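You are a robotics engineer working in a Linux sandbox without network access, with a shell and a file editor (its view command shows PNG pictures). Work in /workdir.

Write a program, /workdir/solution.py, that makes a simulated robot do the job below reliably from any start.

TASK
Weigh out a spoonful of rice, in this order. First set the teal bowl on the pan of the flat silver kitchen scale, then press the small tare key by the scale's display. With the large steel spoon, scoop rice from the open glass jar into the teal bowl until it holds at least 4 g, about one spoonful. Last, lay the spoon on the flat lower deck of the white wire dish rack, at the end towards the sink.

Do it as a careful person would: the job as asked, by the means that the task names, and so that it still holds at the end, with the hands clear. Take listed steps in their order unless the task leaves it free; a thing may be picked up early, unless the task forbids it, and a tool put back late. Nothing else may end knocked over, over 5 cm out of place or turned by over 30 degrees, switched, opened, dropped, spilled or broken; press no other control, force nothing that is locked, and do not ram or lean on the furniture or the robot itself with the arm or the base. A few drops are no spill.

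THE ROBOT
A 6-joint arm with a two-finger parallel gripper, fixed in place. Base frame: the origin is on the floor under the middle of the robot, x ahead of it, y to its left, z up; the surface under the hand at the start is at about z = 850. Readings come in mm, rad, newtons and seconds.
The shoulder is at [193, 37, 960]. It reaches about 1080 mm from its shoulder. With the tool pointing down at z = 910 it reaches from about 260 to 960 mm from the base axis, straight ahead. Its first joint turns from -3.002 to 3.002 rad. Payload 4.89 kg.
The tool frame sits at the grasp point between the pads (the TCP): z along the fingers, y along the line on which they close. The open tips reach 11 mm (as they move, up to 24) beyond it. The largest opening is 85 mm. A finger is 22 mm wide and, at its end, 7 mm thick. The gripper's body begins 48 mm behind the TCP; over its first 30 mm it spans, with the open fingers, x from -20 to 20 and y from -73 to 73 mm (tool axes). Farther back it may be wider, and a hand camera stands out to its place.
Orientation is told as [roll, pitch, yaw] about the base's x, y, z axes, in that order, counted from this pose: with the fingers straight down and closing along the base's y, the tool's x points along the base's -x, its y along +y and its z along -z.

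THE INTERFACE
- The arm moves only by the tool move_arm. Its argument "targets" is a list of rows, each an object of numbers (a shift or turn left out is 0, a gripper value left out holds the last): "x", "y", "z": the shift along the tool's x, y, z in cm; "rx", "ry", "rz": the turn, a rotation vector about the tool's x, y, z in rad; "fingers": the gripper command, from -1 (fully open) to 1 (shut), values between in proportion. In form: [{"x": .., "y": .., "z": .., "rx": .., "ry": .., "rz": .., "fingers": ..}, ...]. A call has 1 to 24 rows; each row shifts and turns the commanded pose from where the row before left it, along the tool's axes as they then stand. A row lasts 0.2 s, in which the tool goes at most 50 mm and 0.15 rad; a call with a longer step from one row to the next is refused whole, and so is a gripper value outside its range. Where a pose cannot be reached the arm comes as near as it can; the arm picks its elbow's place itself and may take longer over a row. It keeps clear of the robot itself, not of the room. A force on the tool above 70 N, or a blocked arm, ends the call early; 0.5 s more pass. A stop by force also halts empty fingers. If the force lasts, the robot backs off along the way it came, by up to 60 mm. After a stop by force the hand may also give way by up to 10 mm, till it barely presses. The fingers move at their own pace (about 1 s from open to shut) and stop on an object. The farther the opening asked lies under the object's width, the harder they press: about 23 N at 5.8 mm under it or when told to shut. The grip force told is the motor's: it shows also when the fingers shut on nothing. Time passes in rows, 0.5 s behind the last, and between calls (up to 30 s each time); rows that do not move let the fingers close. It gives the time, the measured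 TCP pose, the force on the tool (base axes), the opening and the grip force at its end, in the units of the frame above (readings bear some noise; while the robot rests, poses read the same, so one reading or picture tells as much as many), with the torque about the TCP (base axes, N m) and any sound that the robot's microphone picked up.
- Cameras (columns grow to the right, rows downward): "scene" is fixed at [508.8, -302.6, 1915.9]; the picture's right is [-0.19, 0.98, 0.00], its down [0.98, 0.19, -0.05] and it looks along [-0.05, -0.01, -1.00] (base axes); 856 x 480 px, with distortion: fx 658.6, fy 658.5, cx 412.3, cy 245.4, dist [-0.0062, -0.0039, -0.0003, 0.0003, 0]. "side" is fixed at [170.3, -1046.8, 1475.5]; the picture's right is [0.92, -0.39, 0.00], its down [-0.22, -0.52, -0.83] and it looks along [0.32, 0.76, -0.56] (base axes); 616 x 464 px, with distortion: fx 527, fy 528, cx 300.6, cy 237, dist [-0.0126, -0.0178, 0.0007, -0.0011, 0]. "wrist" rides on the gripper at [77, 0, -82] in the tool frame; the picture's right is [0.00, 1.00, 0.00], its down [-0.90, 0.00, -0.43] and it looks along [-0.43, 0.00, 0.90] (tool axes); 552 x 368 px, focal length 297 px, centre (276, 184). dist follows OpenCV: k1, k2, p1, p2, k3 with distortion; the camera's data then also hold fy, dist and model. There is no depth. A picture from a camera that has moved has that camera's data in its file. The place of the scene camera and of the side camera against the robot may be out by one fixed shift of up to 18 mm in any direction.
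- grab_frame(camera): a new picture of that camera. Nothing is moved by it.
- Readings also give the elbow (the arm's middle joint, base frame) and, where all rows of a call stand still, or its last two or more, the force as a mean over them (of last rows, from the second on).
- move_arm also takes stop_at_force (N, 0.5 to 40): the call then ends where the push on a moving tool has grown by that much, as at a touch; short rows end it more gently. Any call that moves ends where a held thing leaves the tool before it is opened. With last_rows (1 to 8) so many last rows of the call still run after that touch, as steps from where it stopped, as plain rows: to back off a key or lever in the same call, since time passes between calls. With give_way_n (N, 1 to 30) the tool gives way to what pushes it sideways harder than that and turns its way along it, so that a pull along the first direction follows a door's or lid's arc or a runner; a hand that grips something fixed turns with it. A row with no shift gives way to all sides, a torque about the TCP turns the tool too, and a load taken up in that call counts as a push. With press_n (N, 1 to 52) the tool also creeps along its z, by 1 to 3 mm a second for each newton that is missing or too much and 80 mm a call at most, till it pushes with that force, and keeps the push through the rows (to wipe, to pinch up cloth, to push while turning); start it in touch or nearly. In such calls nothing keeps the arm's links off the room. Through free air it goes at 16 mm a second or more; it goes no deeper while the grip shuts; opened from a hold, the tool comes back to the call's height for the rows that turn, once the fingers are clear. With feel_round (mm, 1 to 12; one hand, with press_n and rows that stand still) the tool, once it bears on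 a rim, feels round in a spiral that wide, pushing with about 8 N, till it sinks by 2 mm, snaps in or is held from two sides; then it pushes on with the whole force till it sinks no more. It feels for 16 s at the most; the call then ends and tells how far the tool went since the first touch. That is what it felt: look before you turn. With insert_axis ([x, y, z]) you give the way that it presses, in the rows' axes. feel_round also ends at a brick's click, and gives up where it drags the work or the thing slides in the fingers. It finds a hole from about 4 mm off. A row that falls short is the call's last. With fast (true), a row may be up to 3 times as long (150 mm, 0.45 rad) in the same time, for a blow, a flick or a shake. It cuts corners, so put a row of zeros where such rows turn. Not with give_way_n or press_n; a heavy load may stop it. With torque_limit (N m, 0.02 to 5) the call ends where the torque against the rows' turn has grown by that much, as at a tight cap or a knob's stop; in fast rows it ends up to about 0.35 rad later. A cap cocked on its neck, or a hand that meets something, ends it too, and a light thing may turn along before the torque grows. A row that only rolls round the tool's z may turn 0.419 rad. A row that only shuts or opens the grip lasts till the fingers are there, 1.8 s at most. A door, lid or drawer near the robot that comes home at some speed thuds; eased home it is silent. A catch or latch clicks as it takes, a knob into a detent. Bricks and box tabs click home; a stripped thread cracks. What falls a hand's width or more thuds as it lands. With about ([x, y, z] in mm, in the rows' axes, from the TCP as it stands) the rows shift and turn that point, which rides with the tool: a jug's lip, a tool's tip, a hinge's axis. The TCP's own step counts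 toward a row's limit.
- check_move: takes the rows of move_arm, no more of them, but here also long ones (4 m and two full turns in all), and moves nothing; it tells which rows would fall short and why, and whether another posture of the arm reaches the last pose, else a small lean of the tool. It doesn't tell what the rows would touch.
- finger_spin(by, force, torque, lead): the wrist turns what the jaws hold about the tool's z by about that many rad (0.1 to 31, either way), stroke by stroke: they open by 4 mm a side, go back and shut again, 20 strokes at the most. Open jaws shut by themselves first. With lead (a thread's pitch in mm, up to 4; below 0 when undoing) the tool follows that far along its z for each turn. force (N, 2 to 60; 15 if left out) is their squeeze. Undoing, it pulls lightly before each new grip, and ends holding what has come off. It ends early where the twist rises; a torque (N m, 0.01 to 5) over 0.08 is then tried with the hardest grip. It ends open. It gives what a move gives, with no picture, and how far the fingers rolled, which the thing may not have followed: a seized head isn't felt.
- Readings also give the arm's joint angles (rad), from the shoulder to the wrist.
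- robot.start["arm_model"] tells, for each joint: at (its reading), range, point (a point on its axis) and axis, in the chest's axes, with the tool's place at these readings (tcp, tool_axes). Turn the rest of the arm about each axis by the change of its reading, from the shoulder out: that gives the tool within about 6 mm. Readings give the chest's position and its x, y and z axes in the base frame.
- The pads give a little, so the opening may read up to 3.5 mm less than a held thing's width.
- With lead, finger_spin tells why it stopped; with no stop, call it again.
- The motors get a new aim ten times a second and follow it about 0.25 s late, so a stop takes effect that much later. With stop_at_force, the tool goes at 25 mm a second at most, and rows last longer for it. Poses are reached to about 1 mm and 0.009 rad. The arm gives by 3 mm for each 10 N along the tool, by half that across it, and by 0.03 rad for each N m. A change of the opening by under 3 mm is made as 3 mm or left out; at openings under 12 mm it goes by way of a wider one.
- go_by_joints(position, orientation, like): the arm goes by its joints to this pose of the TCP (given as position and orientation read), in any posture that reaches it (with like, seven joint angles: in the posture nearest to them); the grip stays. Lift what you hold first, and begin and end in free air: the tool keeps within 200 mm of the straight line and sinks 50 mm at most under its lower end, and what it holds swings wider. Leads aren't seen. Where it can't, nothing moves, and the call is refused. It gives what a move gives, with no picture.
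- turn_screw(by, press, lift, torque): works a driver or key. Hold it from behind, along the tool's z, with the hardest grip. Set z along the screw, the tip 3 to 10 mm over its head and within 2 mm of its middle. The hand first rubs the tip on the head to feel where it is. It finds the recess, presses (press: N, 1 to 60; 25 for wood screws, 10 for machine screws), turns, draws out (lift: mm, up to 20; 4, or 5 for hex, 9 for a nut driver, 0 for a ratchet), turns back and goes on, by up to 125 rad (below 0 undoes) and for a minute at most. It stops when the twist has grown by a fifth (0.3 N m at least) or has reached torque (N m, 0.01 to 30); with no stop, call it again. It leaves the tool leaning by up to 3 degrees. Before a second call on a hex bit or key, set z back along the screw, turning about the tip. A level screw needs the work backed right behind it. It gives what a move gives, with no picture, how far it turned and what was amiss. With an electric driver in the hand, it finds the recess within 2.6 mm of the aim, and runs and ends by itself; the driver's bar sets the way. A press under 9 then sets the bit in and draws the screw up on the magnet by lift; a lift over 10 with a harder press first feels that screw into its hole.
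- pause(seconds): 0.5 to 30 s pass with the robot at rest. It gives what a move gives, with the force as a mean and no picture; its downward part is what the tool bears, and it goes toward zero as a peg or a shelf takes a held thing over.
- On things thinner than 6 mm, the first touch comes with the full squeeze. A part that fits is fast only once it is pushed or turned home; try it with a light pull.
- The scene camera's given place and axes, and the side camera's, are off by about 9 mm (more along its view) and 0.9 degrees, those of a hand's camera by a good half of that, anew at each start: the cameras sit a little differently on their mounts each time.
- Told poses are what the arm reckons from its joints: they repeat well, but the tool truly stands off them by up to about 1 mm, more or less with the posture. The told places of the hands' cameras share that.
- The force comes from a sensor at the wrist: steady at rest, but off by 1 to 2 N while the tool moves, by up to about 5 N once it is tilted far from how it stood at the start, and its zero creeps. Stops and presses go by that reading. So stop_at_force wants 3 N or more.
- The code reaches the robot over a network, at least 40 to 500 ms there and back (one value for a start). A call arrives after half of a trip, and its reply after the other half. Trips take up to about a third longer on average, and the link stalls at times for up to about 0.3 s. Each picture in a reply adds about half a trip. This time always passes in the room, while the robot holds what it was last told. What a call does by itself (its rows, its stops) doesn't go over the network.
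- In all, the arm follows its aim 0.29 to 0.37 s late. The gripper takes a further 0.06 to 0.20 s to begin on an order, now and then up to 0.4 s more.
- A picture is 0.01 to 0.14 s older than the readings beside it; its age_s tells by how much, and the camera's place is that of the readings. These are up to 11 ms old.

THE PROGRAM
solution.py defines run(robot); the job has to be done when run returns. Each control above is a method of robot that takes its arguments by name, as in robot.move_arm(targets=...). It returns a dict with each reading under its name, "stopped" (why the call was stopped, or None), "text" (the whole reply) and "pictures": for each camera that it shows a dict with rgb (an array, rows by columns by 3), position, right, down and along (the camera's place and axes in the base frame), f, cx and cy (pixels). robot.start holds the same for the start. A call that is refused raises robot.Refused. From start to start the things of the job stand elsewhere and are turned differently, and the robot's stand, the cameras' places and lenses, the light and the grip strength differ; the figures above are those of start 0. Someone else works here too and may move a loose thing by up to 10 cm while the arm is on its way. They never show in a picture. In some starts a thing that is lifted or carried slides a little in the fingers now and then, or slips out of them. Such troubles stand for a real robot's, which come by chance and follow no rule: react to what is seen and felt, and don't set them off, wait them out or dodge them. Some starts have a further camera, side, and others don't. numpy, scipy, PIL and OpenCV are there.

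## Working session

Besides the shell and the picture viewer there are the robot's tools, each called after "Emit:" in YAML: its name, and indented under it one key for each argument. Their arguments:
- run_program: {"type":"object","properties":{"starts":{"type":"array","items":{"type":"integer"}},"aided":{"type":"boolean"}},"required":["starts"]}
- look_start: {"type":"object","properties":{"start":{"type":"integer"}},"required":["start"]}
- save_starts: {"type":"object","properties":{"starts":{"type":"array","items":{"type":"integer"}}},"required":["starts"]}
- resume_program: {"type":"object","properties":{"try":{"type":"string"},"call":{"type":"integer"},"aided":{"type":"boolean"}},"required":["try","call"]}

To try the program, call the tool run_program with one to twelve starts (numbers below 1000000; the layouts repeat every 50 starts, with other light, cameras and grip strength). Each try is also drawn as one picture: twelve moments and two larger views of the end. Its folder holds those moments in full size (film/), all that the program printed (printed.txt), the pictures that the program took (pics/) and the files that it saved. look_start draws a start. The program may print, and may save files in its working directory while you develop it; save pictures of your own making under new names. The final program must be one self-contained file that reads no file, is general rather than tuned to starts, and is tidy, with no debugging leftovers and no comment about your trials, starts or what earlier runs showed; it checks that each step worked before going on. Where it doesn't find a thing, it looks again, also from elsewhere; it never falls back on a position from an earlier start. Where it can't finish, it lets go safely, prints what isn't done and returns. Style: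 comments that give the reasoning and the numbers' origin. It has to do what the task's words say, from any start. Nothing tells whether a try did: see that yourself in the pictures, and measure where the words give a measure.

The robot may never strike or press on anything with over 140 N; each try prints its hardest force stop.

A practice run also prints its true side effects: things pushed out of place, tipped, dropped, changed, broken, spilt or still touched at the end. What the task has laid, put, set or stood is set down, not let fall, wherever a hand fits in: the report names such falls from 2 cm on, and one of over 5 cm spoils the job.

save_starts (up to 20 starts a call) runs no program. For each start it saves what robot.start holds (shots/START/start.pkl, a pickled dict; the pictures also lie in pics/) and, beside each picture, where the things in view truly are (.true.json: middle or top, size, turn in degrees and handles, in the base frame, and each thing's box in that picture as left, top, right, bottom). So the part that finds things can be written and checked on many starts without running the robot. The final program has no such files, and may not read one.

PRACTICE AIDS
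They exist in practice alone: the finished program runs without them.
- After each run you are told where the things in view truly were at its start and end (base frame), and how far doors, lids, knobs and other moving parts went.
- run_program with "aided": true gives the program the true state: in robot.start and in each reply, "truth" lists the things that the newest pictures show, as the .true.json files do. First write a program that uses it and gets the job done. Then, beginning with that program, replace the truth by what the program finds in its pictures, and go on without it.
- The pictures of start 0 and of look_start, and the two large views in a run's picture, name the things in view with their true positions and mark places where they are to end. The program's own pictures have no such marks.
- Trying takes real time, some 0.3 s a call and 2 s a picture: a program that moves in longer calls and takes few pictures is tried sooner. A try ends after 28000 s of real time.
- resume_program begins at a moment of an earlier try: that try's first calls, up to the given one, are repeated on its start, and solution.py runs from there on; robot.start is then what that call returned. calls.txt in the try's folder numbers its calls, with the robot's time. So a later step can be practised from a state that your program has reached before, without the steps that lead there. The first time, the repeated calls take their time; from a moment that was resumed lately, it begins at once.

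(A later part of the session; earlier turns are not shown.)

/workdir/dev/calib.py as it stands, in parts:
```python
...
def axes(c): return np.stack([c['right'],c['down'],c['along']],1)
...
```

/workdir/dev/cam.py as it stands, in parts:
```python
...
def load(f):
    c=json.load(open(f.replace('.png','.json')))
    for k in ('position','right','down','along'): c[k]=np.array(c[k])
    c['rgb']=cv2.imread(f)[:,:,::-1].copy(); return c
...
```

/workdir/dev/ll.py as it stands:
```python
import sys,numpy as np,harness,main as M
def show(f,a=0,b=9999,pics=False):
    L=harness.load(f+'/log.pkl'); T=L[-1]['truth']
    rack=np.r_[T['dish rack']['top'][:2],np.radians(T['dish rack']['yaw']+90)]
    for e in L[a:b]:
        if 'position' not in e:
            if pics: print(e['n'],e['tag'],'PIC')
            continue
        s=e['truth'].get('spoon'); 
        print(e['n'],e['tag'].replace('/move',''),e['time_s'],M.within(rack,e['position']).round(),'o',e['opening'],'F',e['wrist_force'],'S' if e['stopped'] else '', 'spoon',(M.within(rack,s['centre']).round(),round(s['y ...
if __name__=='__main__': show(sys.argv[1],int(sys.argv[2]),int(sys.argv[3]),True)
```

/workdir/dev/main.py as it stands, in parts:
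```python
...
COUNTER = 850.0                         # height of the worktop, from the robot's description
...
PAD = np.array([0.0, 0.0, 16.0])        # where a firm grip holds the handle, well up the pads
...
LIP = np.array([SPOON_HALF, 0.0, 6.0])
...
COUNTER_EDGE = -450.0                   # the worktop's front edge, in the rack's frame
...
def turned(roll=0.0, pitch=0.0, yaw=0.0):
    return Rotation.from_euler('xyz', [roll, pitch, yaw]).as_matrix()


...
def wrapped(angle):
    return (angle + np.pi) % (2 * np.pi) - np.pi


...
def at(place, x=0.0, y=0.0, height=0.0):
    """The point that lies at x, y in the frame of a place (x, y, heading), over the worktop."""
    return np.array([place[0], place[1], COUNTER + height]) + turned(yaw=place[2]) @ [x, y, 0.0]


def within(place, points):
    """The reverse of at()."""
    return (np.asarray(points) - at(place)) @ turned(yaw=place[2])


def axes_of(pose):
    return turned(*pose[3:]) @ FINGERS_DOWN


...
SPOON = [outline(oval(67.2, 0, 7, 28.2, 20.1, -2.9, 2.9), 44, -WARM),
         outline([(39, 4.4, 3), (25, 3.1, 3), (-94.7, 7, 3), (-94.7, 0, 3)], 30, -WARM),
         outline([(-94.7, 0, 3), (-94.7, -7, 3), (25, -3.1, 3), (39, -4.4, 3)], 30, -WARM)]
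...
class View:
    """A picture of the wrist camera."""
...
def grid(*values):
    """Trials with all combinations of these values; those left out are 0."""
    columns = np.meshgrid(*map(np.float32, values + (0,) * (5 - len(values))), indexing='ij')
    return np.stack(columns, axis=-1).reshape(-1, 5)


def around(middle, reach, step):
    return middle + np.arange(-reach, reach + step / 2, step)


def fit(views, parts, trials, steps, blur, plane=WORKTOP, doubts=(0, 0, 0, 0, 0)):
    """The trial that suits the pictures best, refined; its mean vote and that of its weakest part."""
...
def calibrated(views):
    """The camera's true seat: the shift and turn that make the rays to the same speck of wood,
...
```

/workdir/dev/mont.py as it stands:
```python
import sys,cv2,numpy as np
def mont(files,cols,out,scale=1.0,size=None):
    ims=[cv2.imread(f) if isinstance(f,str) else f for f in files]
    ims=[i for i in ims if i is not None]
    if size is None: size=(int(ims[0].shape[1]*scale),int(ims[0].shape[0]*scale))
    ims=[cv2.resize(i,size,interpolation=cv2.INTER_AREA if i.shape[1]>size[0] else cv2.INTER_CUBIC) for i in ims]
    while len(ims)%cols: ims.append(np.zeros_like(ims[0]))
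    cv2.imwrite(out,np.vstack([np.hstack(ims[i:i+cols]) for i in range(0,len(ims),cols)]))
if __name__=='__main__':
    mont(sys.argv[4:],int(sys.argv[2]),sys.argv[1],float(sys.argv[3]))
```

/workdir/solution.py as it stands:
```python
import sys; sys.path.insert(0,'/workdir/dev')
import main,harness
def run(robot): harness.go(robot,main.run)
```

View /workdir/runs/023_start9/film.png

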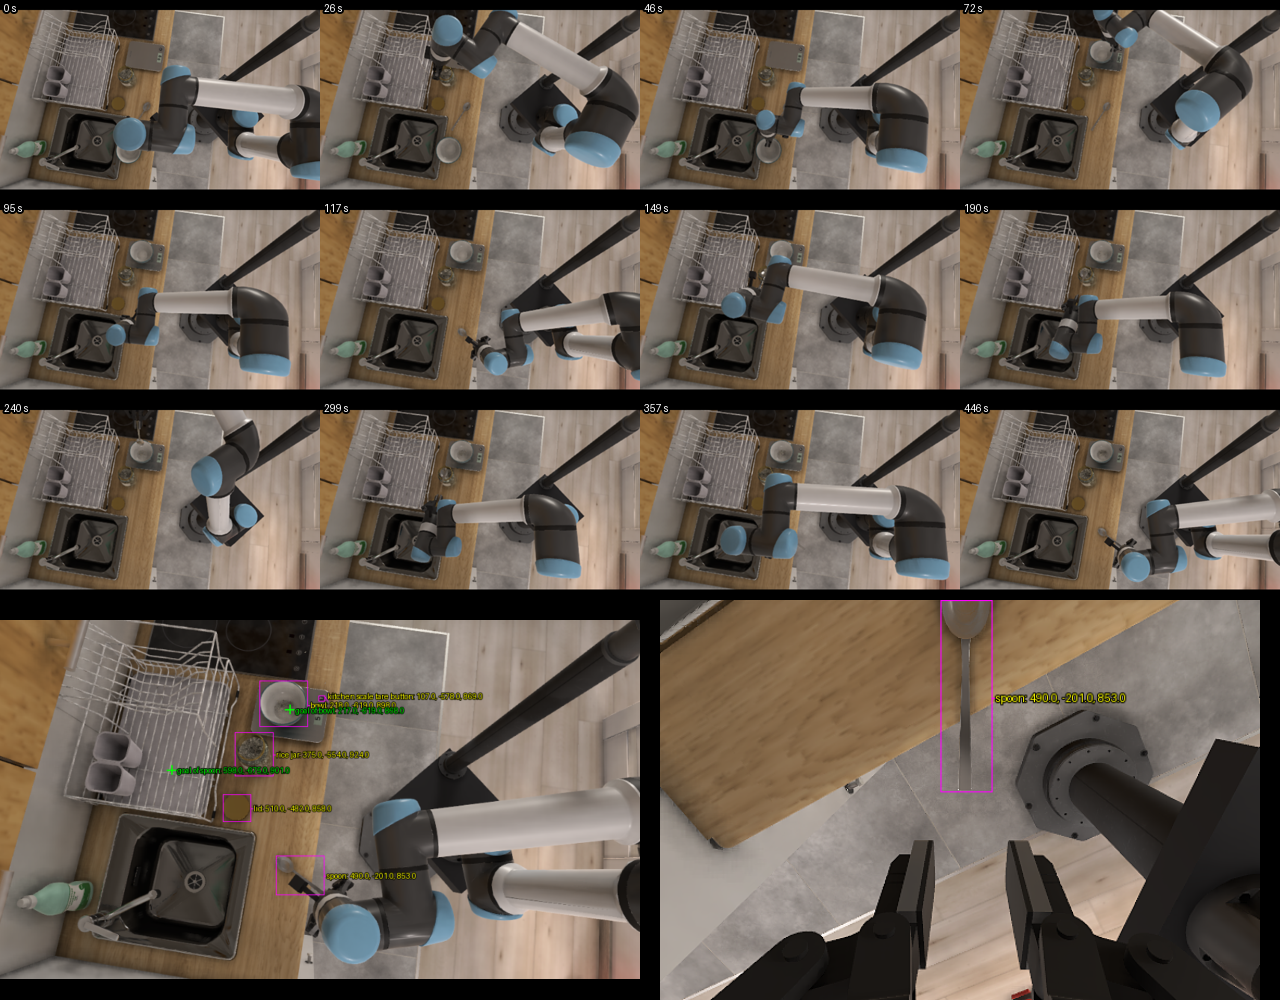

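```bash
cd /workdir/dev && cat pm.py; python3 ll.py ../runs/023_start9 48 80 | cut -c1-200; python3 ll.py ../runs/023_start9 150 160 | cut -c1-200; python3 pm.py ../runs/023_start9 150 166 3 0.8
```

```text
import sys,harness,cv2
from mont import mont
def pm(f,sel,out='m1.png',cols=4,scale=0.8):
    L=harness.load(f+'/log.pkl'); ims=[]
    for e in L:
        if 'cam' in e and sel(e):
            im=e['cam']['rgb'][:,:,::-1].copy(); cv2.putText(im,f"{e['n']} {e['tag'][-40:]}",(4,360),0,0.5,(0,255,255),1); ims.append(im)
    mont(ims,cols,out,scale)
if __name__=='__main__':
    a,b=int(sys.argv[2]),int(sys.argv[3]); pm(sys.argv[1],lambda e:a<=e['n']<=b,cols=int(sys.argv[4]),scale=float(sys.argv[5]))
48 fill_bowl/hold_spoon/look PIC
49 fill_bowl/hold_spoon/search/travel 89.1 [-294.  117.  275.] o 0.0 F [-0.5, 0.1, -0.2]  spoon (array([-340.,  118.,    3.]), -114, 0)
50 fill_bowl/hold_spoon/search/look PIC
51 fill_bowl/hold_spoon/take_spoon/open_to 91.8 [-294.  117.  275.] o 26.1 F [-0.7, 0.5, -0.3]  spoon (array([-340.,  118.,    3.]), -114, 0)
52 fill_bowl/hold_spoon/take_spoon/close_in/travel 95.0 [-327.  150.   77.] o 26.1 F [-0.9, 0.0, -0.1]  spoon (array([-340.,  118.,    3.]), -114, 0)
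53 fill_bowl/hold_spoon/take_spoon/close_in/look PIC
54 fill_bowl/hold_spoon/take_spoon 97.5 [-325.  151.   36.] o 26.1 F [-0.6, -0.1, 0.4]  spoon (array([-340.,  118.,    3.]), -114, 0)
55 fill_bowl/hold_spoon/take_spoon/touch 100.2 [-326.  150.   26.] o 26.1 F [-0.9, 0.6, 0.6] S spoon (array([-340.,  118.,    3.]), -114, 0)
56 fill_bowl/hold_spoon/take_spoon 101.3 [-325.  150.   26.] o 26.1 F [-0.9, 0.7, 0.3]  spoon (array([-340.,  118.,    3.]), -114, 0)
57 fill_bowl/hold_spoon/take_spoon/unmoved/look PIC
58 fill_bowl/hold_spoon/take_spoon/shut/open_to 104.4 [-326.  150.   26.] o 11.9 F [-0.4, 0.1, 0.8]  spoon (array([-340.,  118.,    3.]), -115, 0)
59 fill_bowl/hold_spoon/take_spoon 105.5 [-325.  150.   29.] o 11.9 F [-0.7, -0.1, -0.7]  spoon (array([-340.,  118.,    6.]), -115, 0)
60 fill_bowl/hold_spoon/lay_on_edge/slide_spoon 111.4 [-421.  257.   29.] o 11.9 F [0.1, 0.1, -0.5]  spoon (array([-391.,  237.,    6.]), -33, 0)
61 fill_bowl/hold_spoon/lay_on_edge/slide_spoon 112.9 [-455.  254.   29.] o 11.9 F [-0.2, -0.1, -0.1]  spoon (array([-423.,  237.,    6.]), -29, 1)
62 fill_bowl/hold_spoon/lay_on_edge/slide_spoon 114.0 [-455.  255.   27.] o 11.9 F [-0.1, -0.3, -0.4]  spoon (array([-423.,  237.,    4.]), -29, 0)
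63 fill_bowl/hold_spoon/lay_on_edge/slide_spoon/release_spoon/open_to 115.4 [-455.  255.   27.] o 24.1 F [-0.2, -0.4, 0.1]  spoon (array([-423.,  237.,    3.]), -29, 0)
64 fill_bowl/hold_spoon/lay_on_edge/slide_spoon/release_spoon 117.1 [-456.  255.   87.] o 24.1 F [-0.3, -0.2, -0.5]  spoon (array([-423.,  237.,    3.]), -29, 0)
65 fill_bowl/hold_spoon/look PIC
66 fill_bowl/hold_spoon/take_spoon/open_to 119.9 [-456.  255.   87.] o 27.1 F [0.0, -0.1, -0.5]  spoon (array([-423.,  237.,    3.]), -29, 0)
67 fill_bowl/hold_spoon/take_spoon/close_in/travel 122.4 [-490.  275.   59.] o 27.1 F [-0.7, -1.6, 0.2]  spoon (array([-423.,  237.,    3.]), -29, 0)
68 fill_bowl/hold_spoon/take_spoon/close_in/look PIC
69 fill_bowl/hold_spoon/take_spoon 124.5 [-490.  274.   30.] o 26.7 F [-0.7, -0.6, 0.5]  spoon (array([-423.,  237.,    3.]), -29, 0)
70 fill_bowl/hold_spoon/take_spoon/touch 126.6 [-490.  273.    9.] o 26.7 F [-0.5, -0.3, 1.0]  spoon (array([-423.,  237.,    3.]), -29, 0)
71 fill_bowl/hold_spoon/take_spoon/unmoved/look PIC
72 fill_bowl/hold_spoon/take_spoon/shut/open_to 129.2 [-490.  273.    9.] o 11.9 F [-0.7, -0.1, 1.1]  spoon (array([-423.,  237.,    3.]), -28, 0)
73 fill_bowl/hold_spoon/take_spoon 131.0 [-491.  273.   48.] o 11.9 F [-0.6, -1.7, -0.4]  spoon (array([-423.,  237.,   42.]), -28, 0)
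74 fill_bowl/scoop/come_over/travel 136.7 [-242.  -46.  347.] o 11.9 F [-0.1, 0.2, 0.0]  spoon (array([-242.,  -80.,  279.]), -89, 60)
75 fill_bowl/scoop/come_over/look PIC
76 fill_bowl/scoop 138.7 [-239.  -35.  332.] o 11.9 F [-0.3, -0.4, 0.4]  spoon (array([-239.,  -54.,  259.]), -90, 70)
77 fill_bowl/scoop/touch 143.2 [-239.  -32.  247.] o 11.9 F [0.1, 0.0, -0.2]  spoon (array([-239.,  -52.,  174.]), -91, 70)
78 fill_bowl/scoop 149.0 [-239.   31.  220.] o 11.9 F [-1.4, -0.3, -0.2]  spoon (array([-239.,  -27.,  171.]), -90, 36)
79 fill_bowl/scoop 152.5 [-239.   62.  171.] o 11.9 F [-1.8, 0.4, -0.7]  spoon (array([-239.,  -13.,  160.]), -90, 5)
150 rack_spoon/hold_spoon/take_spoon/close_in/travel 334.2 [-481.  267.   66.] o 26.7 F [-0.3, 0.2, 1.3]  spoon (array([-425.,  237.,    3.]), -29, 0)
151 rack_spoon/hold_spoon/take_spoon/close_in/look PIC
152 rack_spoon/hold_spoon/look PIC
153 rack_spoon/hold_spoon/search/travel 341.3 [-376.  235.  276.] o 26.7 F [-0.8, 0.9, 0.8]  spoon (array([-425.,  237.,    3.]), -29, 0)
154 rack_spoon/hold_spoon/search/look PIC
155 rack_spoon/hold_spoon/take_spoon/open_to 343.4 [-376.  235.  276.] o 26.7 F [-0.6, 0.8, 0.9]  spoon (array([-425.,  237.,    3.]), -29, 0)
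156 rack_spoon/hold_spoon/take_spoon/close_in/travel 349.0 [-480.  269.   66.] o 26.7 F [-0.3, 0.3, 1.0]  spoon (array([-425.,  237.,    3.]), -29, 0)
157 rack_spoon/hold_spoon/take_spoon/close_in/look PIC
158 rack_spoon/hold_spoon/look PIC
159 rack_spoon/hold_spoon/search/travel 356.6 [-376.  237.  275.] o 26.7 F [-0.7, 0.7, 0.8]  spoon (array([-425.,  237.,    3.]), -29, 0)
```

View /workdir/dev/m1.png

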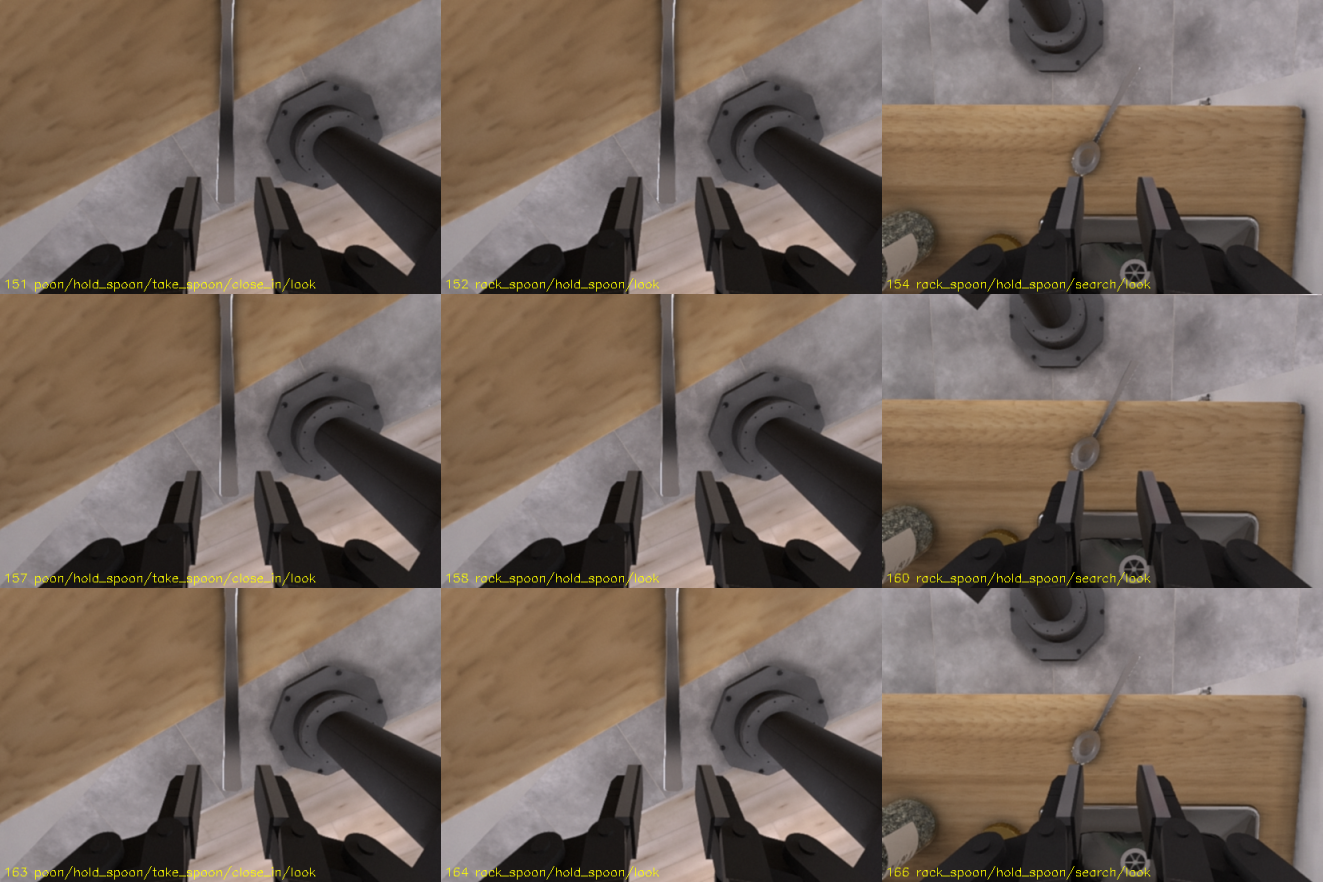

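```bash
cd /workdir/dev && cat > t_edge.py <<'E'
import sys,glob,copy,numpy as np,harness,main as M
from main import *
for run in sys.argv[1:]:
    L=harness.load(f'../runs/{run}/log.pkl'); T=L[-1]['truth']
    rack=np.r_[T['dish rack']['top'][:2],np.radians(T['dish rack']['yaw']+90)]
    op=85; V=[]
    for e in L:
        op=e.get('opening',op)
        if 'cam' in e and e['name']=='grab_frame': V.append((e,op))
    mount=calibrated([View(e['cam'],o,np.zeros(6)) for e,o in V if e['tag'].startswith('survey/look_at')])
    n=0
    for e,o in V:
        s=e['truth'].get('spoon')
        if not s or 'hold_spoon' not in e['tag'] or within(rack,s['centre'])[0]>-400 or s['centre'][2]>856: continue
        n+=1
        if n>9: break
        p=np.r_[s['centre'][:2],np.radians(s['yaw'])]; out=[]
        for mask in (0,1):
            v=View(e['cam'],o,mount)
            if mask:
                r,c=np.indices(v.hidden.shape); rays=np.dstack([c,r,r*0+1])@np.linalg.inv(v.lens).T@v.axes.T
                spots=v.position+rays*(COUNTER-v.position[2])/np.minimum(rays[...,2:],-1e-3)
                v.hidden|=within(rack,spots)[...,0]<COUNTER_EDGE
            f,m,w=fit([v],SPOON,grid(around(p[0],6,1),around(p[1],6,1),around(p[2],.06,.02)),(1,1,.02,0,0),2.5)
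            out.append('%s m%.2f w%.2f'%(np.r_[within(p,at(f))[:2],np.degrees(wrapped(f[2]-p[2]))].round(1),m,w))
        print(run,e['n'],e['tag'][-26:],*out)
E
python3 t_edge.py 023_start9 023_start4
```

```text
023_start9 65 fill_bowl/hold_spoon/look [-0.2  0.3  0. ] m0.37 w0.22 [-0.2  0.2  0.2] m0.56 w0.53
023_start9 68 n/take_spoon/close_in/look [ 1.  -0.   0.4] m0.49 w0.35 [ 0.1 -0.   0.2] m0.53 w0.38
023_start9 71 on/take_spoon/unmoved/look [1.2 0.1 0.3] m0.53 w0.44 [0.9 0.1 0.3] m0.60 w0.56
023_start9 148 rack_spoon/hold_spoon/look [ 2.  -0.8  0.3] m0.47 w0.32 [ 1.9 -0.7  0.2] m0.51 w0.36
023_start9 151 n/take_spoon/close_in/look [-4.8 -0.5 -0.3] m0.27 w0.00 [-4.6 -0.4 -0.2] m0.26 w0.00
023_start9 152 rack_spoon/hold_spoon/look [-4.7 -0.4 -0.4] m0.26 w0.00 [-4.7 -0.4 -0.3] m0.26 w0.00
023_start9 154 oon/hold_spoon/search/look [ 0.8  0.2 -1.2] m0.40 w0.24 [ 0.  -1.1  0.3] m0.62 w0.61
023_start9 157 n/take_spoon/close_in/look [-4.9 -0.4 -0.4] m0.27 w0.00 [-4.7 -0.4 -0.4] m0.26 w0.00
023_start9 158 rack_spoon/hold_spoon/look [-4.7 -0.4 -0.4] m0.26 w0.00 [-5.5 -0.4 -0.4] m0.26 w0.00
023_start4 78 fill_bowl/hold_spoon/look [ 0.  -0.5  0.4] m0.43 w0.28 [-0.3 -0.3  0.2] m0.63 w0.62
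023_start4 80 owl/hold_spoon/search/look [ 0.3  0.1 -0.3] m0.44 w0.29 [-0.5 -0.4  0.2] m0.65 w0.64
023_start4 82 owl/hold_spoon/search/look [-0.5  0.2 -0.6] m0.45 w0.27 [-0.9 -0.4  0. ] m0.66 w0.64
023_start4 84 owl/hold_spoon/search/look [-1.   0.6 -1. ] m0.46 w0.29 [-1.7 -0.5  0.3] m0.67 w0.65
023_start4 86 owl/hold_spoon/search/look [ 5.5 -6.3 -3.4] m0.00 w0.00 [ 5.5 -6.3 -3.4] m0.00 w0.00
023_start4 88 owl/hold_spoon/search/look [-0.7 -1.1  0.4] m0.46 w0.28 [-0.9 -0.7 -0.1] m0.64 w0.63
023_start4 90 owl/hold_spoon/search/look [ 5.5 -6.3 -3.4] m0.00 w0.00 [ 5.5 -6.3 -3.4] m0.00 w0.00
023_start4 92 owl/hold_spoon/search/look [ 0.3 -0.1 -0.5] m0.45 w0.25 [-0.6 -1.2  0.7] m0.67 w0.66
023_start4 94 owl/hold_spoon/search/look [-1.6  0.6 -0.4] m0.62 w0.46 [-1.9 -0.3  0.6] m0.66 w0.65
```

```bash
cd /workdir/dev && cat lip.py inh.py inh2.py; python3 ll.py ../runs/023_start4 55 110 | cut -c1-190
```

```text
import harness,sys,numpy as np
from main import *
from inh import true_seat
np.set_printoptions(precision=1,suppress=True)
L=harness.load(f'../runs/{sys.argv[1]}/log.pkl'); lean=0.97
for e in L[int(sys.argv[2]):int(sys.argv[3])]:
    if 'position' not in e or not 9<e['opening']<14 or 'fill' not in e['tag']: continue
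    pose=np.r_[e['position'],e['orientation']]; R=axes_of(pose); t=e['truth']['spoon']
    if 'take_spoon' in e['tag']: lean=0.97
    (o,A),lean=true_seat(t,pose[:3],R,lean); h=A.T@(HEEL-o); W=R@A; lip=pose[:3]+R@(o+A@LIP)
    v=e['truth']['bowl' if 'pour' in e['tag'] else 'rice jar']; hd=np.arctan2(W[1,1],W[0,1])-np.pi/2
    print(e['n'],e['tag'][-26:],'lip',within(np.r_[v['centre'][:2],hd],lip),'dip %.0f'%np.degrees(np.arctan2(-W[2,0],W[2,2])),'lean %.3f'%lean,'heel',h,'F',e['wrist_force'],'jar',e['truth']['rice jar']['centre'],e['truth']['rice jar']['tilt'],(e['stopped'] or '')[:90], '' if 'spoon' in e['fresh'] else 'stale')
import harness,sys,numpy as np
from main import *
def true_seat(t,P,R,guess):
    """seat from centre, yaw and unsigned tilt, assuming the spoon stays in the pads' plane"""
    c=R.T@(np.array(t['centre'])-P); L=guess+np.linspace(-0.5,0.5,1001); best=None
    A=[turned(pitch=-l)@np.diag([1.,-1,-1]) for l in L]
    err=np.array([abs(np.degrees(np.arccos(np.clip((R@a)[2,2],-1,1)))-t['tilt'])+ 0.03*np.degrees(abs(l-guess))+0.002*np.linalg.norm(HEEL-c-((HEEL-c)@a[:,0])*a[:,0])**2 for a,l in zip(A,L)])
    k=err.argmin(); return (c-3*A[k][:,2],A[k]),L[k]
if __name__=='__main__':
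  for r in sys.argv[1:]:
    L=harness.load(f'../runs/{r}/log.pkl'); out=[]; last=None; lean=None
    for e in L:
        if 'position' not in e or 'spoon' not in e['fresh']: continue
        if not(9<e['opening']<14) or e['tag'].startswith('set_bowl'): lean=None; continue
        pose=np.r_[e['position'],e['orientation']]; R=axes_of(pose); t=e['truth']['spoon']
        if lean is None: x=R.T@towards(np.radians(t['yaw'])); lean=np.arctan2(x[2],x[0]); out.append('\n  GRIP')
        (o,A),lean=true_seat(t,pose[:3],R,lean); h=A.T@(HEEL-o); cur=np.r_[np.degrees(lean),h[0],h[2]]
        if last is None or np.abs(cur-last).max()>1.6: out.append(f"{e['n']}:a{cur[0]:.0f} heel {h[0]:.1f},{h[2]:.1f} dip{np.degrees(-np.arcsin((R@A)[2,0])):.0f} o{e['opening']} t{e['time_s']:.0f}|"); last=cur
    print(r,*out)
"""the held spoon's true seat over a run: lean, and where the heel is in the spoon's frame"""
import harness,sys,numpy as np
from main_019 import *
for r in sys.argv[1:]:
    L=harness.load(f'../runs/{r}/log.pkl'); out=[]; last=None; lean=None
    for e in L:
        if 'position' not in e or 'spoon' not in e['fresh']: continue
        if not(9<e['opening']<14) or e['tag'].startswith('set_bowl'): lean=None; continue
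        pose=np.r_[e['position'],e['orientation']]; R=axes_of(pose); t=e['truth']['spoon']
        if lean is None: x=R.T@towards(np.radians(t['yaw'])); lean=np.arctan2(x[2],x[0]); out.append('\n  GRIP'); c0=None
        c=R.T@(np.array(t['centre'])-pose[:3]); Ls=lean+np.linspace(-0.4,0.4,401); A=[turned(pitch=-l)@np.diag([1.,-1,-1]) for l in Ls]
        if c0 is None: c0=(A[200].T@(HEEL-c))[2]
        err=[abs(np.degrees(np.arccos(np.clip((R@a)[2,2],-1,1)))-t['tilt'])+0.03*np.degrees(abs(l-lean))+0.002*((a.T@(HEEL-c))[2]-c0)**2 for a,l in zip(A,Ls)]
        k=np.argmin(err); lean=Ls[k]; h=A[k].T@(HEEL-c)+[0,0,3]; cur=np.r_[np.degrees(lean),h[0],h[2]]
        if last is None or np.abs(cur-last).max()>1.6: out.append(f"{e['n']}:a{cur[0]:.0f} {h[0]:.1f},{h[2]:.1f} o{e['opening']} t{e['time_s']:.0f}|"); last=cur
    print(r,*out)
55 fill_bowl/hold_spoon/take_spoon/close_in/look PIC
56 fill_bowl/hold_spoon/take_spoon 96.2 [-393.  150.   36.] o 25.9 F [-1.0, 0.7, 0.3]  spoon (array([-393.,  113.,    3.]), -90, 0)
57 fill_bowl/hold_spoon/take_spoon/touch 98.8 [-392.  150.   26.] o 25.9 F [-1.1, 0.7, 0.0] S spoon (array([-393.,  113.,    3.]), -90, 0)
58 fill_bowl/hold_spoon/take_spoon 99.9 [-392.  150.   26.] o 25.9 F [-1.1, 0.5, -0.1]  spoon (array([-393.,  113.,    3.]), -90, 0)
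59 fill_bowl/hold_spoon/take_spoon/unmoved/look PIC
60 fill_bowl/hold_spoon/take_spoon/shut/open_to 102.7 [-393.  150.   27.] o 12.2 F [-1.3, 0.2, 0.6]  spoon (array([-393.,  113.,    3.]), -90, 0)
61 fill_bowl/hold_spoon/take_spoon 103.8 [-393.  150.   30.] o 12.2 F [-1.6, 0.6, -0.8]  spoon (array([-393.,  113.,    6.]), -90, 0)
62 fill_bowl/hold_spoon/lay_on_edge/slide_spoon 106.5 [-395.  263.   30.] o 0.0 F [-1.4, 0.7, 0.7] S spoon (array([-390.,  201.,    3.]), -88, 0)
63 fill_bowl/hold_spoon/lay_on_edge/slide_spoon/release_spoon 108.2 [-395.  263.   90.] o 0.0 F [-1.1, 0.4, -0.6]  spoon (array([-390.,  201.,    3.]), -88, 0)
64 fill_bowl/hold_spoon/look PIC
65 fill_bowl/hold_spoon/take_spoon/open_to 110.6 [-395.  263.   90.] o 25.9 F [-1.2, 0.3, -0.5]  spoon (array([-390.,  201.,    3.]), -88, 0)
66 fill_bowl/hold_spoon/take_spoon/close_in/travel 112.1 [-391.  238.   77.] o 25.9 F [-1.0, 1.0, 0.2]  spoon (array([-390.,  201.,    3.]), -88, 0)
67 fill_bowl/hold_spoon/take_spoon/close_in/look PIC
68 fill_bowl/hold_spoon/take_spoon 114.6 [-391.  237.   36.] o 25.9 F [-1.1, 0.4, 0.1]  spoon (array([-390.,  201.,    3.]), -88, 0)
69 fill_bowl/hold_spoon/take_spoon/touch 117.2 [-392.  237.   27.] o 25.9 F [-1.4, 0.5, 0.6] S spoon (array([-390.,  201.,    3.]), -88, 0)
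70 fill_bowl/hold_spoon/take_spoon 118.3 [-392.  237.   27.] o 25.9 F [-1.6, 0.5, 0.7]  spoon (array([-390.,  201.,    3.]), -88, 0)
71 fill_bowl/hold_spoon/take_spoon/unmoved/look PIC
72 fill_bowl/hold_spoon/take_spoon/shut/open_to 121.1 [-391.  237.   27.] o 12.2 F [-0.9, 0.1, 1.9]  spoon (array([-390.,  201.,    3.]), -88, 0)
73 fill_bowl/hold_spoon/take_spoon 122.2 [-392.  237.   30.] o 12.2 F [-1.2, 0.6, -0.5]  spoon (array([-390.,  201.,    6.]), -88, 0)
74 fill_bowl/hold_spoon/lay_on_edge/slide_spoon 125.8 [-455.  252.   29.] o 12.2 F [-0.4, 1.0, 0.2]  spoon (array([-424.,  233.,    3.]), -32, 0)
75 fill_bowl/hold_spoon/lay_on_edge/slide_spoon 127.0 [-454.  253.   29.] o 12.2 F [-1.4, 0.2, 4.3]  spoon (array([-423.,  233.,    3.]), -32, 0)
76 fill_bowl/hold_spoon/lay_on_edge/slide_spoon/release_spoon/open_to 128.9 [-454.  253.   29.] o 24.3 F [0.0, 0.9, 0.6]  spoon (array([-423.,  233.,    3.]), -35, 0)
77 fill_bowl/hold_spoon/lay_on_edge/slide_spoon/release_spoon 130.6 [-455.  253.   87.] o 24.3 F [-0.5, 1.0, -0.2]  spoon (array([-423.,  233.,    3.]), -35, 0)
78 fill_bowl/hold_spoon/look PIC
79 fill_bowl/hold_spoon/search/travel 136.9 [-374.  236.  275.] o 24.3 F [-1.2, 0.0, -0.9]  spoon (array([-423.,  233.,    3.]), -35, 0)
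80 fill_bowl/hold_spoon/search/look PIC
81 fill_bowl/hold_spoon/search/travel 139.7 [-323.  200.  276.] o 24.3 F [-1.4, -0.2, -0.3]  spoon (array([-423.,  233.,    3.]), -35, 0)
82 fill_bowl/hold_spoon/search/look PIC
83 fill_bowl/hold_spoon/search/travel 143.1 [-324.  -20.  275.] o 24.3 F [-1.0, -1.0, -0.5]  spoon (array([-423.,  233.,    3.]), -35, 0)
84 fill_bowl/hold_spoon/search/look PIC
85 fill_bowl/hold_spoon/search/travel 146.5 [-324. -220.  275.] o 24.3 F [-1.1, 0.0, -0.6]  spoon (array([-423.,  233.,    3.]), -35, 0)
86 fill_bowl/hold_spoon/search/look PIC
87 fill_bowl/hold_spoon/search/travel 151.6 [-321.  360.  274.] o 24.3 F [-1.2, -0.3, -0.1]  spoon (array([-423.,  233.,    3.]), -35, 0)
88 fill_bowl/hold_spoon/search/look PIC
89 fill_bowl/hold_spoon/search/travel 156.1 [-328.  -72.  277.] o 24.3 F [-1.5, 0.7, -0.1]  spoon (array([-423.,  233.,    3.]), -35, 0)
90 fill_bowl/hold_spoon/search/look PIC
91 fill_bowl/hold_spoon/search/travel 159.7 [-328.  209.  275.] o 24.3 F [-1.9, 0.3, -0.1]  spoon (array([-423.,  233.,    3.]), -35, 0)
92 fill_bowl/hold_spoon/search/look PIC
93 fill_bowl/hold_spoon/search/travel 165.8 [-327.   52.  275.] o 24.3 F [0.7, -0.7, 0.1]  spoon (array([-423.,  233.,    3.]), -35, 0)
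94 fill_bowl/hold_spoon/search/look PIC
95 fill_bowl/hold_spoon/take_spoon/open_to 168.5 [-327.   52.  275.] o 27.2 F [0.6, -0.7, 0.3]  spoon (array([-423.,  233.,    3.]), -35, 0)
96 fill_bowl/hold_spoon/take_spoon/close_in/travel 174.3 [-449.  227.  108.] o 27.2 F [-3.1, 2.0, 0.0]  spoon (array([-423.,  233.,    3.]), -35, 0)
97 fill_bowl/hold_spoon/take_spoon/close_in/travel 176.8 [-486.  280.   58.] o 27.2 F [-1.7, 2.8, 1.0]  spoon (array([-423.,  233.,    3.]), -35, 0)
98 fill_bowl/hold_spoon/take_spoon/close_in/look PIC
99 fill_bowl/hold_spoon/look PIC
100 fill_bowl/hold_spoon/take_spoon/open_to 179.2 [-486.  280.   58.] o 27.2 F [-1.5, 3.0, 1.0]  spoon (array([-423.,  233.,    3.]), -35, 0)
101 fill_bowl/hold_spoon/take_spoon/close_in/travel 180.7 [-486.  277.   59.] o 27.2 F [-1.8, 3.4, 0.7]  spoon (array([-423.,  233.,    3.]), -35, 0)
102 fill_bowl/hold_spoon/take_spoon/close_in/look PIC
103 fill_bowl/hold_spoon/take_spoon 182.7 [-486.  276.   30.] o 27.2 F [-1.6, 3.3, 1.0]  spoon (array([-423.,  233.,    3.]), -35, 0)
104 fill_bowl/hold_spoon/take_spoon/touch 184.8 [-486.  277.    8.] o 27.2 F [-1.6, 3.3, 0.9]  spoon (array([-423.,  233.,    3.]), -35, 0)
105 fill_bowl/hold_spoon/take_spoon/unmoved/look PIC
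106 fill_bowl/hold_spoon/take_spoon/shut/open_to 187.1 [-486.  277.    8.] o 12.2 F [-1.3, 3.3, 0.9]  spoon (array([-424.,  233.,    3.]), -35, 0)
107 fill_bowl/hold_spoon/take_spoon 188.8 [-486.  276.   48.] o 12.2 F [-1.3, 2.9, -0.3]  spoon (array([-424.,  233.,   43.]), -35, 0)
108 fill_bowl/scoop/come_over/travel 194.0 [-360.  -22.  347.] o 12.2 F [0.3, 0.2, 0.3]  spoon (array([-359.,  -56.,  279.]), -90, 59)
109 fill_bowl/scoop/come_over/look PIC
```

```bash
cd /workdir/dev && cat > lip.py <<'E'
import harness,sys,numpy as np
from main import *
np.set_printoptions(precision=1,suppress=True)
def true_seat(t,P,R,guess):
    c=R.T@(np.array(t['centre'])-P); L=guess+np.linspace(-0.5,0.5,501)
    A=[turned(pitch=-l)@np.diag([1.,-1,-1]) for l in L]
    err=np.array([(np.degrees(np.arccos(np.clip((R@a)[2,2],-1,1)))-t['tilt'])**2/0.3+ 0.03*np.degrees(abs(l-guess))+((a.T@(PAD-c))[2]+3)**2/4 for a,l in zip(A,L)])
    k=err.argmin(); return (c-3*A[k][:,2],A[k]),L[k]
if __name__=='__main__':
  L=harness.load(f'../runs/{sys.argv[1]}/log.pkl'); lean=1
  for e in L[int(sys.argv[2]):int(sys.argv[3])]:
    if 'position' not in e or not 9<e['opening']<14 or 'fill' not in e['tag'] or 'hold_spoon' in e['tag']: continue
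    pose=np.r_[e['position'],e['orientation']]; R=axes_of(pose); t=e['truth']['spoon']
    (o,A),lean=true_seat(t,pose[:3],R,lean); h=A.T@(PAD-o); W=R@A; lip=pose[:3]+R@(o+A@LIP)
    v=e['truth']['bowl' if 'pour' in e['tag'] else 'rice jar']; hd=np.arctan2(W[1,1],W[0,1])-np.pi/2
    print(e['n'],round(e['time_s']),e['tag'].replace('/move','')[10:][-20:],'lip',within(np.r_[v['centre'][:2],hd],lip),'dip %.0f'%np.degrees(np.arctan2(-W[2,0],W[2,2])),'lean %.2f'%lean,'pad',h,'jar',e['truth']['rice jar']['tilt'],(e['stopped'] or '')[:90], '' if 'spoon' in e['fresh'] else 'stale')
E
python3 lip.py 023_start4 100 200; python3 pm.py ../runs/023_start4 108 140 4 0.6
```

```text
108 194 oop/come_over/travel lip [ 46.6  -2.2 199.6] dip 59 lean 0.99 pad [-62.8  -0.3   0.2] jar 0  
110 196 scoop lip [  2.2   1.5 168.6] dip 71 lean 1.00 pad [-63.2  -0.3  -0.2] jar 0  
111 200 scoop/touch lip [ 5.5 -1.4 86.3] dip 70 lean 0.99 pad [-62.6   0.2  -0.1] jar 0  
112 206 scoop lip [ 20.7  -0.1 118.9] dip 36 lean 1.02 pad [-63.1  -0.1  -0.7] jar 0  
113 209 scoop lip [ 22.6   0.1 153.2] dip 6 lean 1.04 pad [-62.8  -0.1  -0.9] jar 0  
114 211 scoop lip [ 23.5  -0.5 189.8] dip 5 lean 1.02 pad [-63.6   0.4  -0.5] jar 0  
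116 215 our/come_over/travel lip [ 12.2  -0.6 193.5] dip 4 lean 1.04 pad [-63.2  -0.2  -1.2] jar 0  
118 222 pour lip [-11.4   0.1  49. ] dip 98 lean 1.08 pad [-66.5  -0.   -1.1] jar 0  
119 223 pour lip [ -7.6   1.1 143.8] dip 97 lean 1.06 pad [-70.2  -0.   -2.5] jar 0  
120 226 scale/look_at/travel lip [311.4  15.7 149.4] dip 35 lean 1.05 pad [-69.5  -0.   -1.2] jar 0  
122 230 oop/come_over/travel lip [ 45.2  -0.4 188.1] dip 62 lean 1.06 pad [-69.7   0.1  -1.7] jar 0  
124 232 scoop lip [  4.1  -0.2 170.7] dip 71 lean 1.06 pad [-70.7  -0.5  -1.5] jar 0  
125 237 scoop/touch lip [ 5.5  0.3 84.7] dip 71 lean 1.06 pad [-69.8  -0.1  -2.3] jar 0  
126 242 scoop lip [ 23.8  -0.2 118.2] dip 38 lean 1.05 pad [-70.   -0.2  -0.7] jar 0  
127 246 scoop lip [ 21.4   0.  159.6] dip 4 lean 1.06 pad [-69.6  -0.1  -1.1] jar 0  
128 248 scoop lip [ 21.4  -0.1 193.6] dip 4 lean 1.06 pad [-70.   -0.4  -1.3] jar 0  
130 252 our/come_over/travel lip [ 11.3  -0.9 189.3] dip 6 lean 1.10 pad [-69.7   0.1  -1.6] jar 0  
132 259 pour lip [-3.1  1.3 51.7] dip 96 lean 1.10 pad [-70.1  -0.4  -2.5] jar 0  
133 260 pour lip [ -2.2  -0.3 147.6] dip 95 lean 1.08 pad [-73.1  -0.1  -1.6] jar 0  
134 263 scale/look_at/travel lip [313.2  16.4 144. ] dip 36 lean 1.07 pad [-73.5   0.3  -1.4] jar 0  
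136 267 oop/come_over/travel lip [ 49.4   1.  194.9] dip 60 lean 1.08 pad [-73.9   0.1  -2.1] jar 0  
138 269 scoop lip [  5.3   0.3 167.7] dip 71 lean 1.07 pad [-73.2  -0.5  -1.2] jar 0  
139 273 scoop/touch lip [ 4.6 -0.4 83.7] dip 71 lean 1.07 pad [-73.1   0.2  -1.2] jar 0  
140 279 scoop lip [ 26.6  -1.2 114.1] dip 39 lean 1.08 pad [-73.4   0.2  -1.9] jar 0  
141 283 scoop lip [ 26.3  -0.6 156.2] dip 5 lean 1.09 pad [-73.   -0.5  -2. ] jar 0  
142 285 scoop lip [ 26.3  -0.5 192.2] dip 5 lean 1.09 pad [-73.3  -0.4  -2.2] jar 0  
144 289 our/come_over/travel lip [ 12.    1.3 192.6] dip 4 lean 1.08 pad [-72.8  -0.2  -0.8] jar 0  
146 295 pour lip [-4.6  1.4 51.7] dip 96 lean 1.09 pad [-72.9   0.   -2.1] jar 0  
147 297 pour lip [ -3.7  -0.1 151.7] dip 96 lean 1.08 pad [-73.1   0.1  -2. ] jar 0  
148 300 scale/look_at/travel lip [313.1  16.4 142.7] dip 37 lean 1.09 pad [-73.3   0.   -2.2] jar 0  
178 357 oop/come_over/travel lip [ 46.3   0.4 196.7] dip 60 lean 1.00 pad [-62.1   0.   -0.9] jar 0  
180 358 scoop lip [  5.4  -0.  171.3] dip 70 lean 1.00 pad [-61.8  -0.2   0. ] jar 0  
181 363 scoop/touch lip [ 4.6  1.  85.3] dip 70 lean 0.99 pad [-62.7  -0.2   0.2] jar 0  
182 369 scoop lip [ 23.6   0.4 119.9] dip 36 lean 1.00 pad [-61.8  -0.    0. ] jar 0  
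183 372 scoop lip [ 22.8   0.1 160.2] dip 3 lean 1.00 pad [-61.7   0.3  -0.3] jar 0  
184 374 scoop lip [ 22.8   0.1 196.1] dip 3 lean 1.00 pad [-61.9  -0.5  -0.4] jar 0  
186 378 our/come_over/travel lip [ 11.4   0.2 191.5] dip 4 lean 1.01 pad [-61.6  -0.   -0.2] jar 0  
188 384 pour lip [-3.2  1.6 50.6] dip 95 lean 1.00 pad [-62.6  -0.1  -0. ] jar 0  
189 386 pour lip [ -3.7  -0.  145.6] dip 95 lean 1.00 pad [-66.1  -0.2  -0.9] jar 0  
190 389 scale/look_at/travel lip [315.4  16.4 160. ] dip 31 lean 0.99 pad [-65.8  -0.5  -0.3] jar 0  
```

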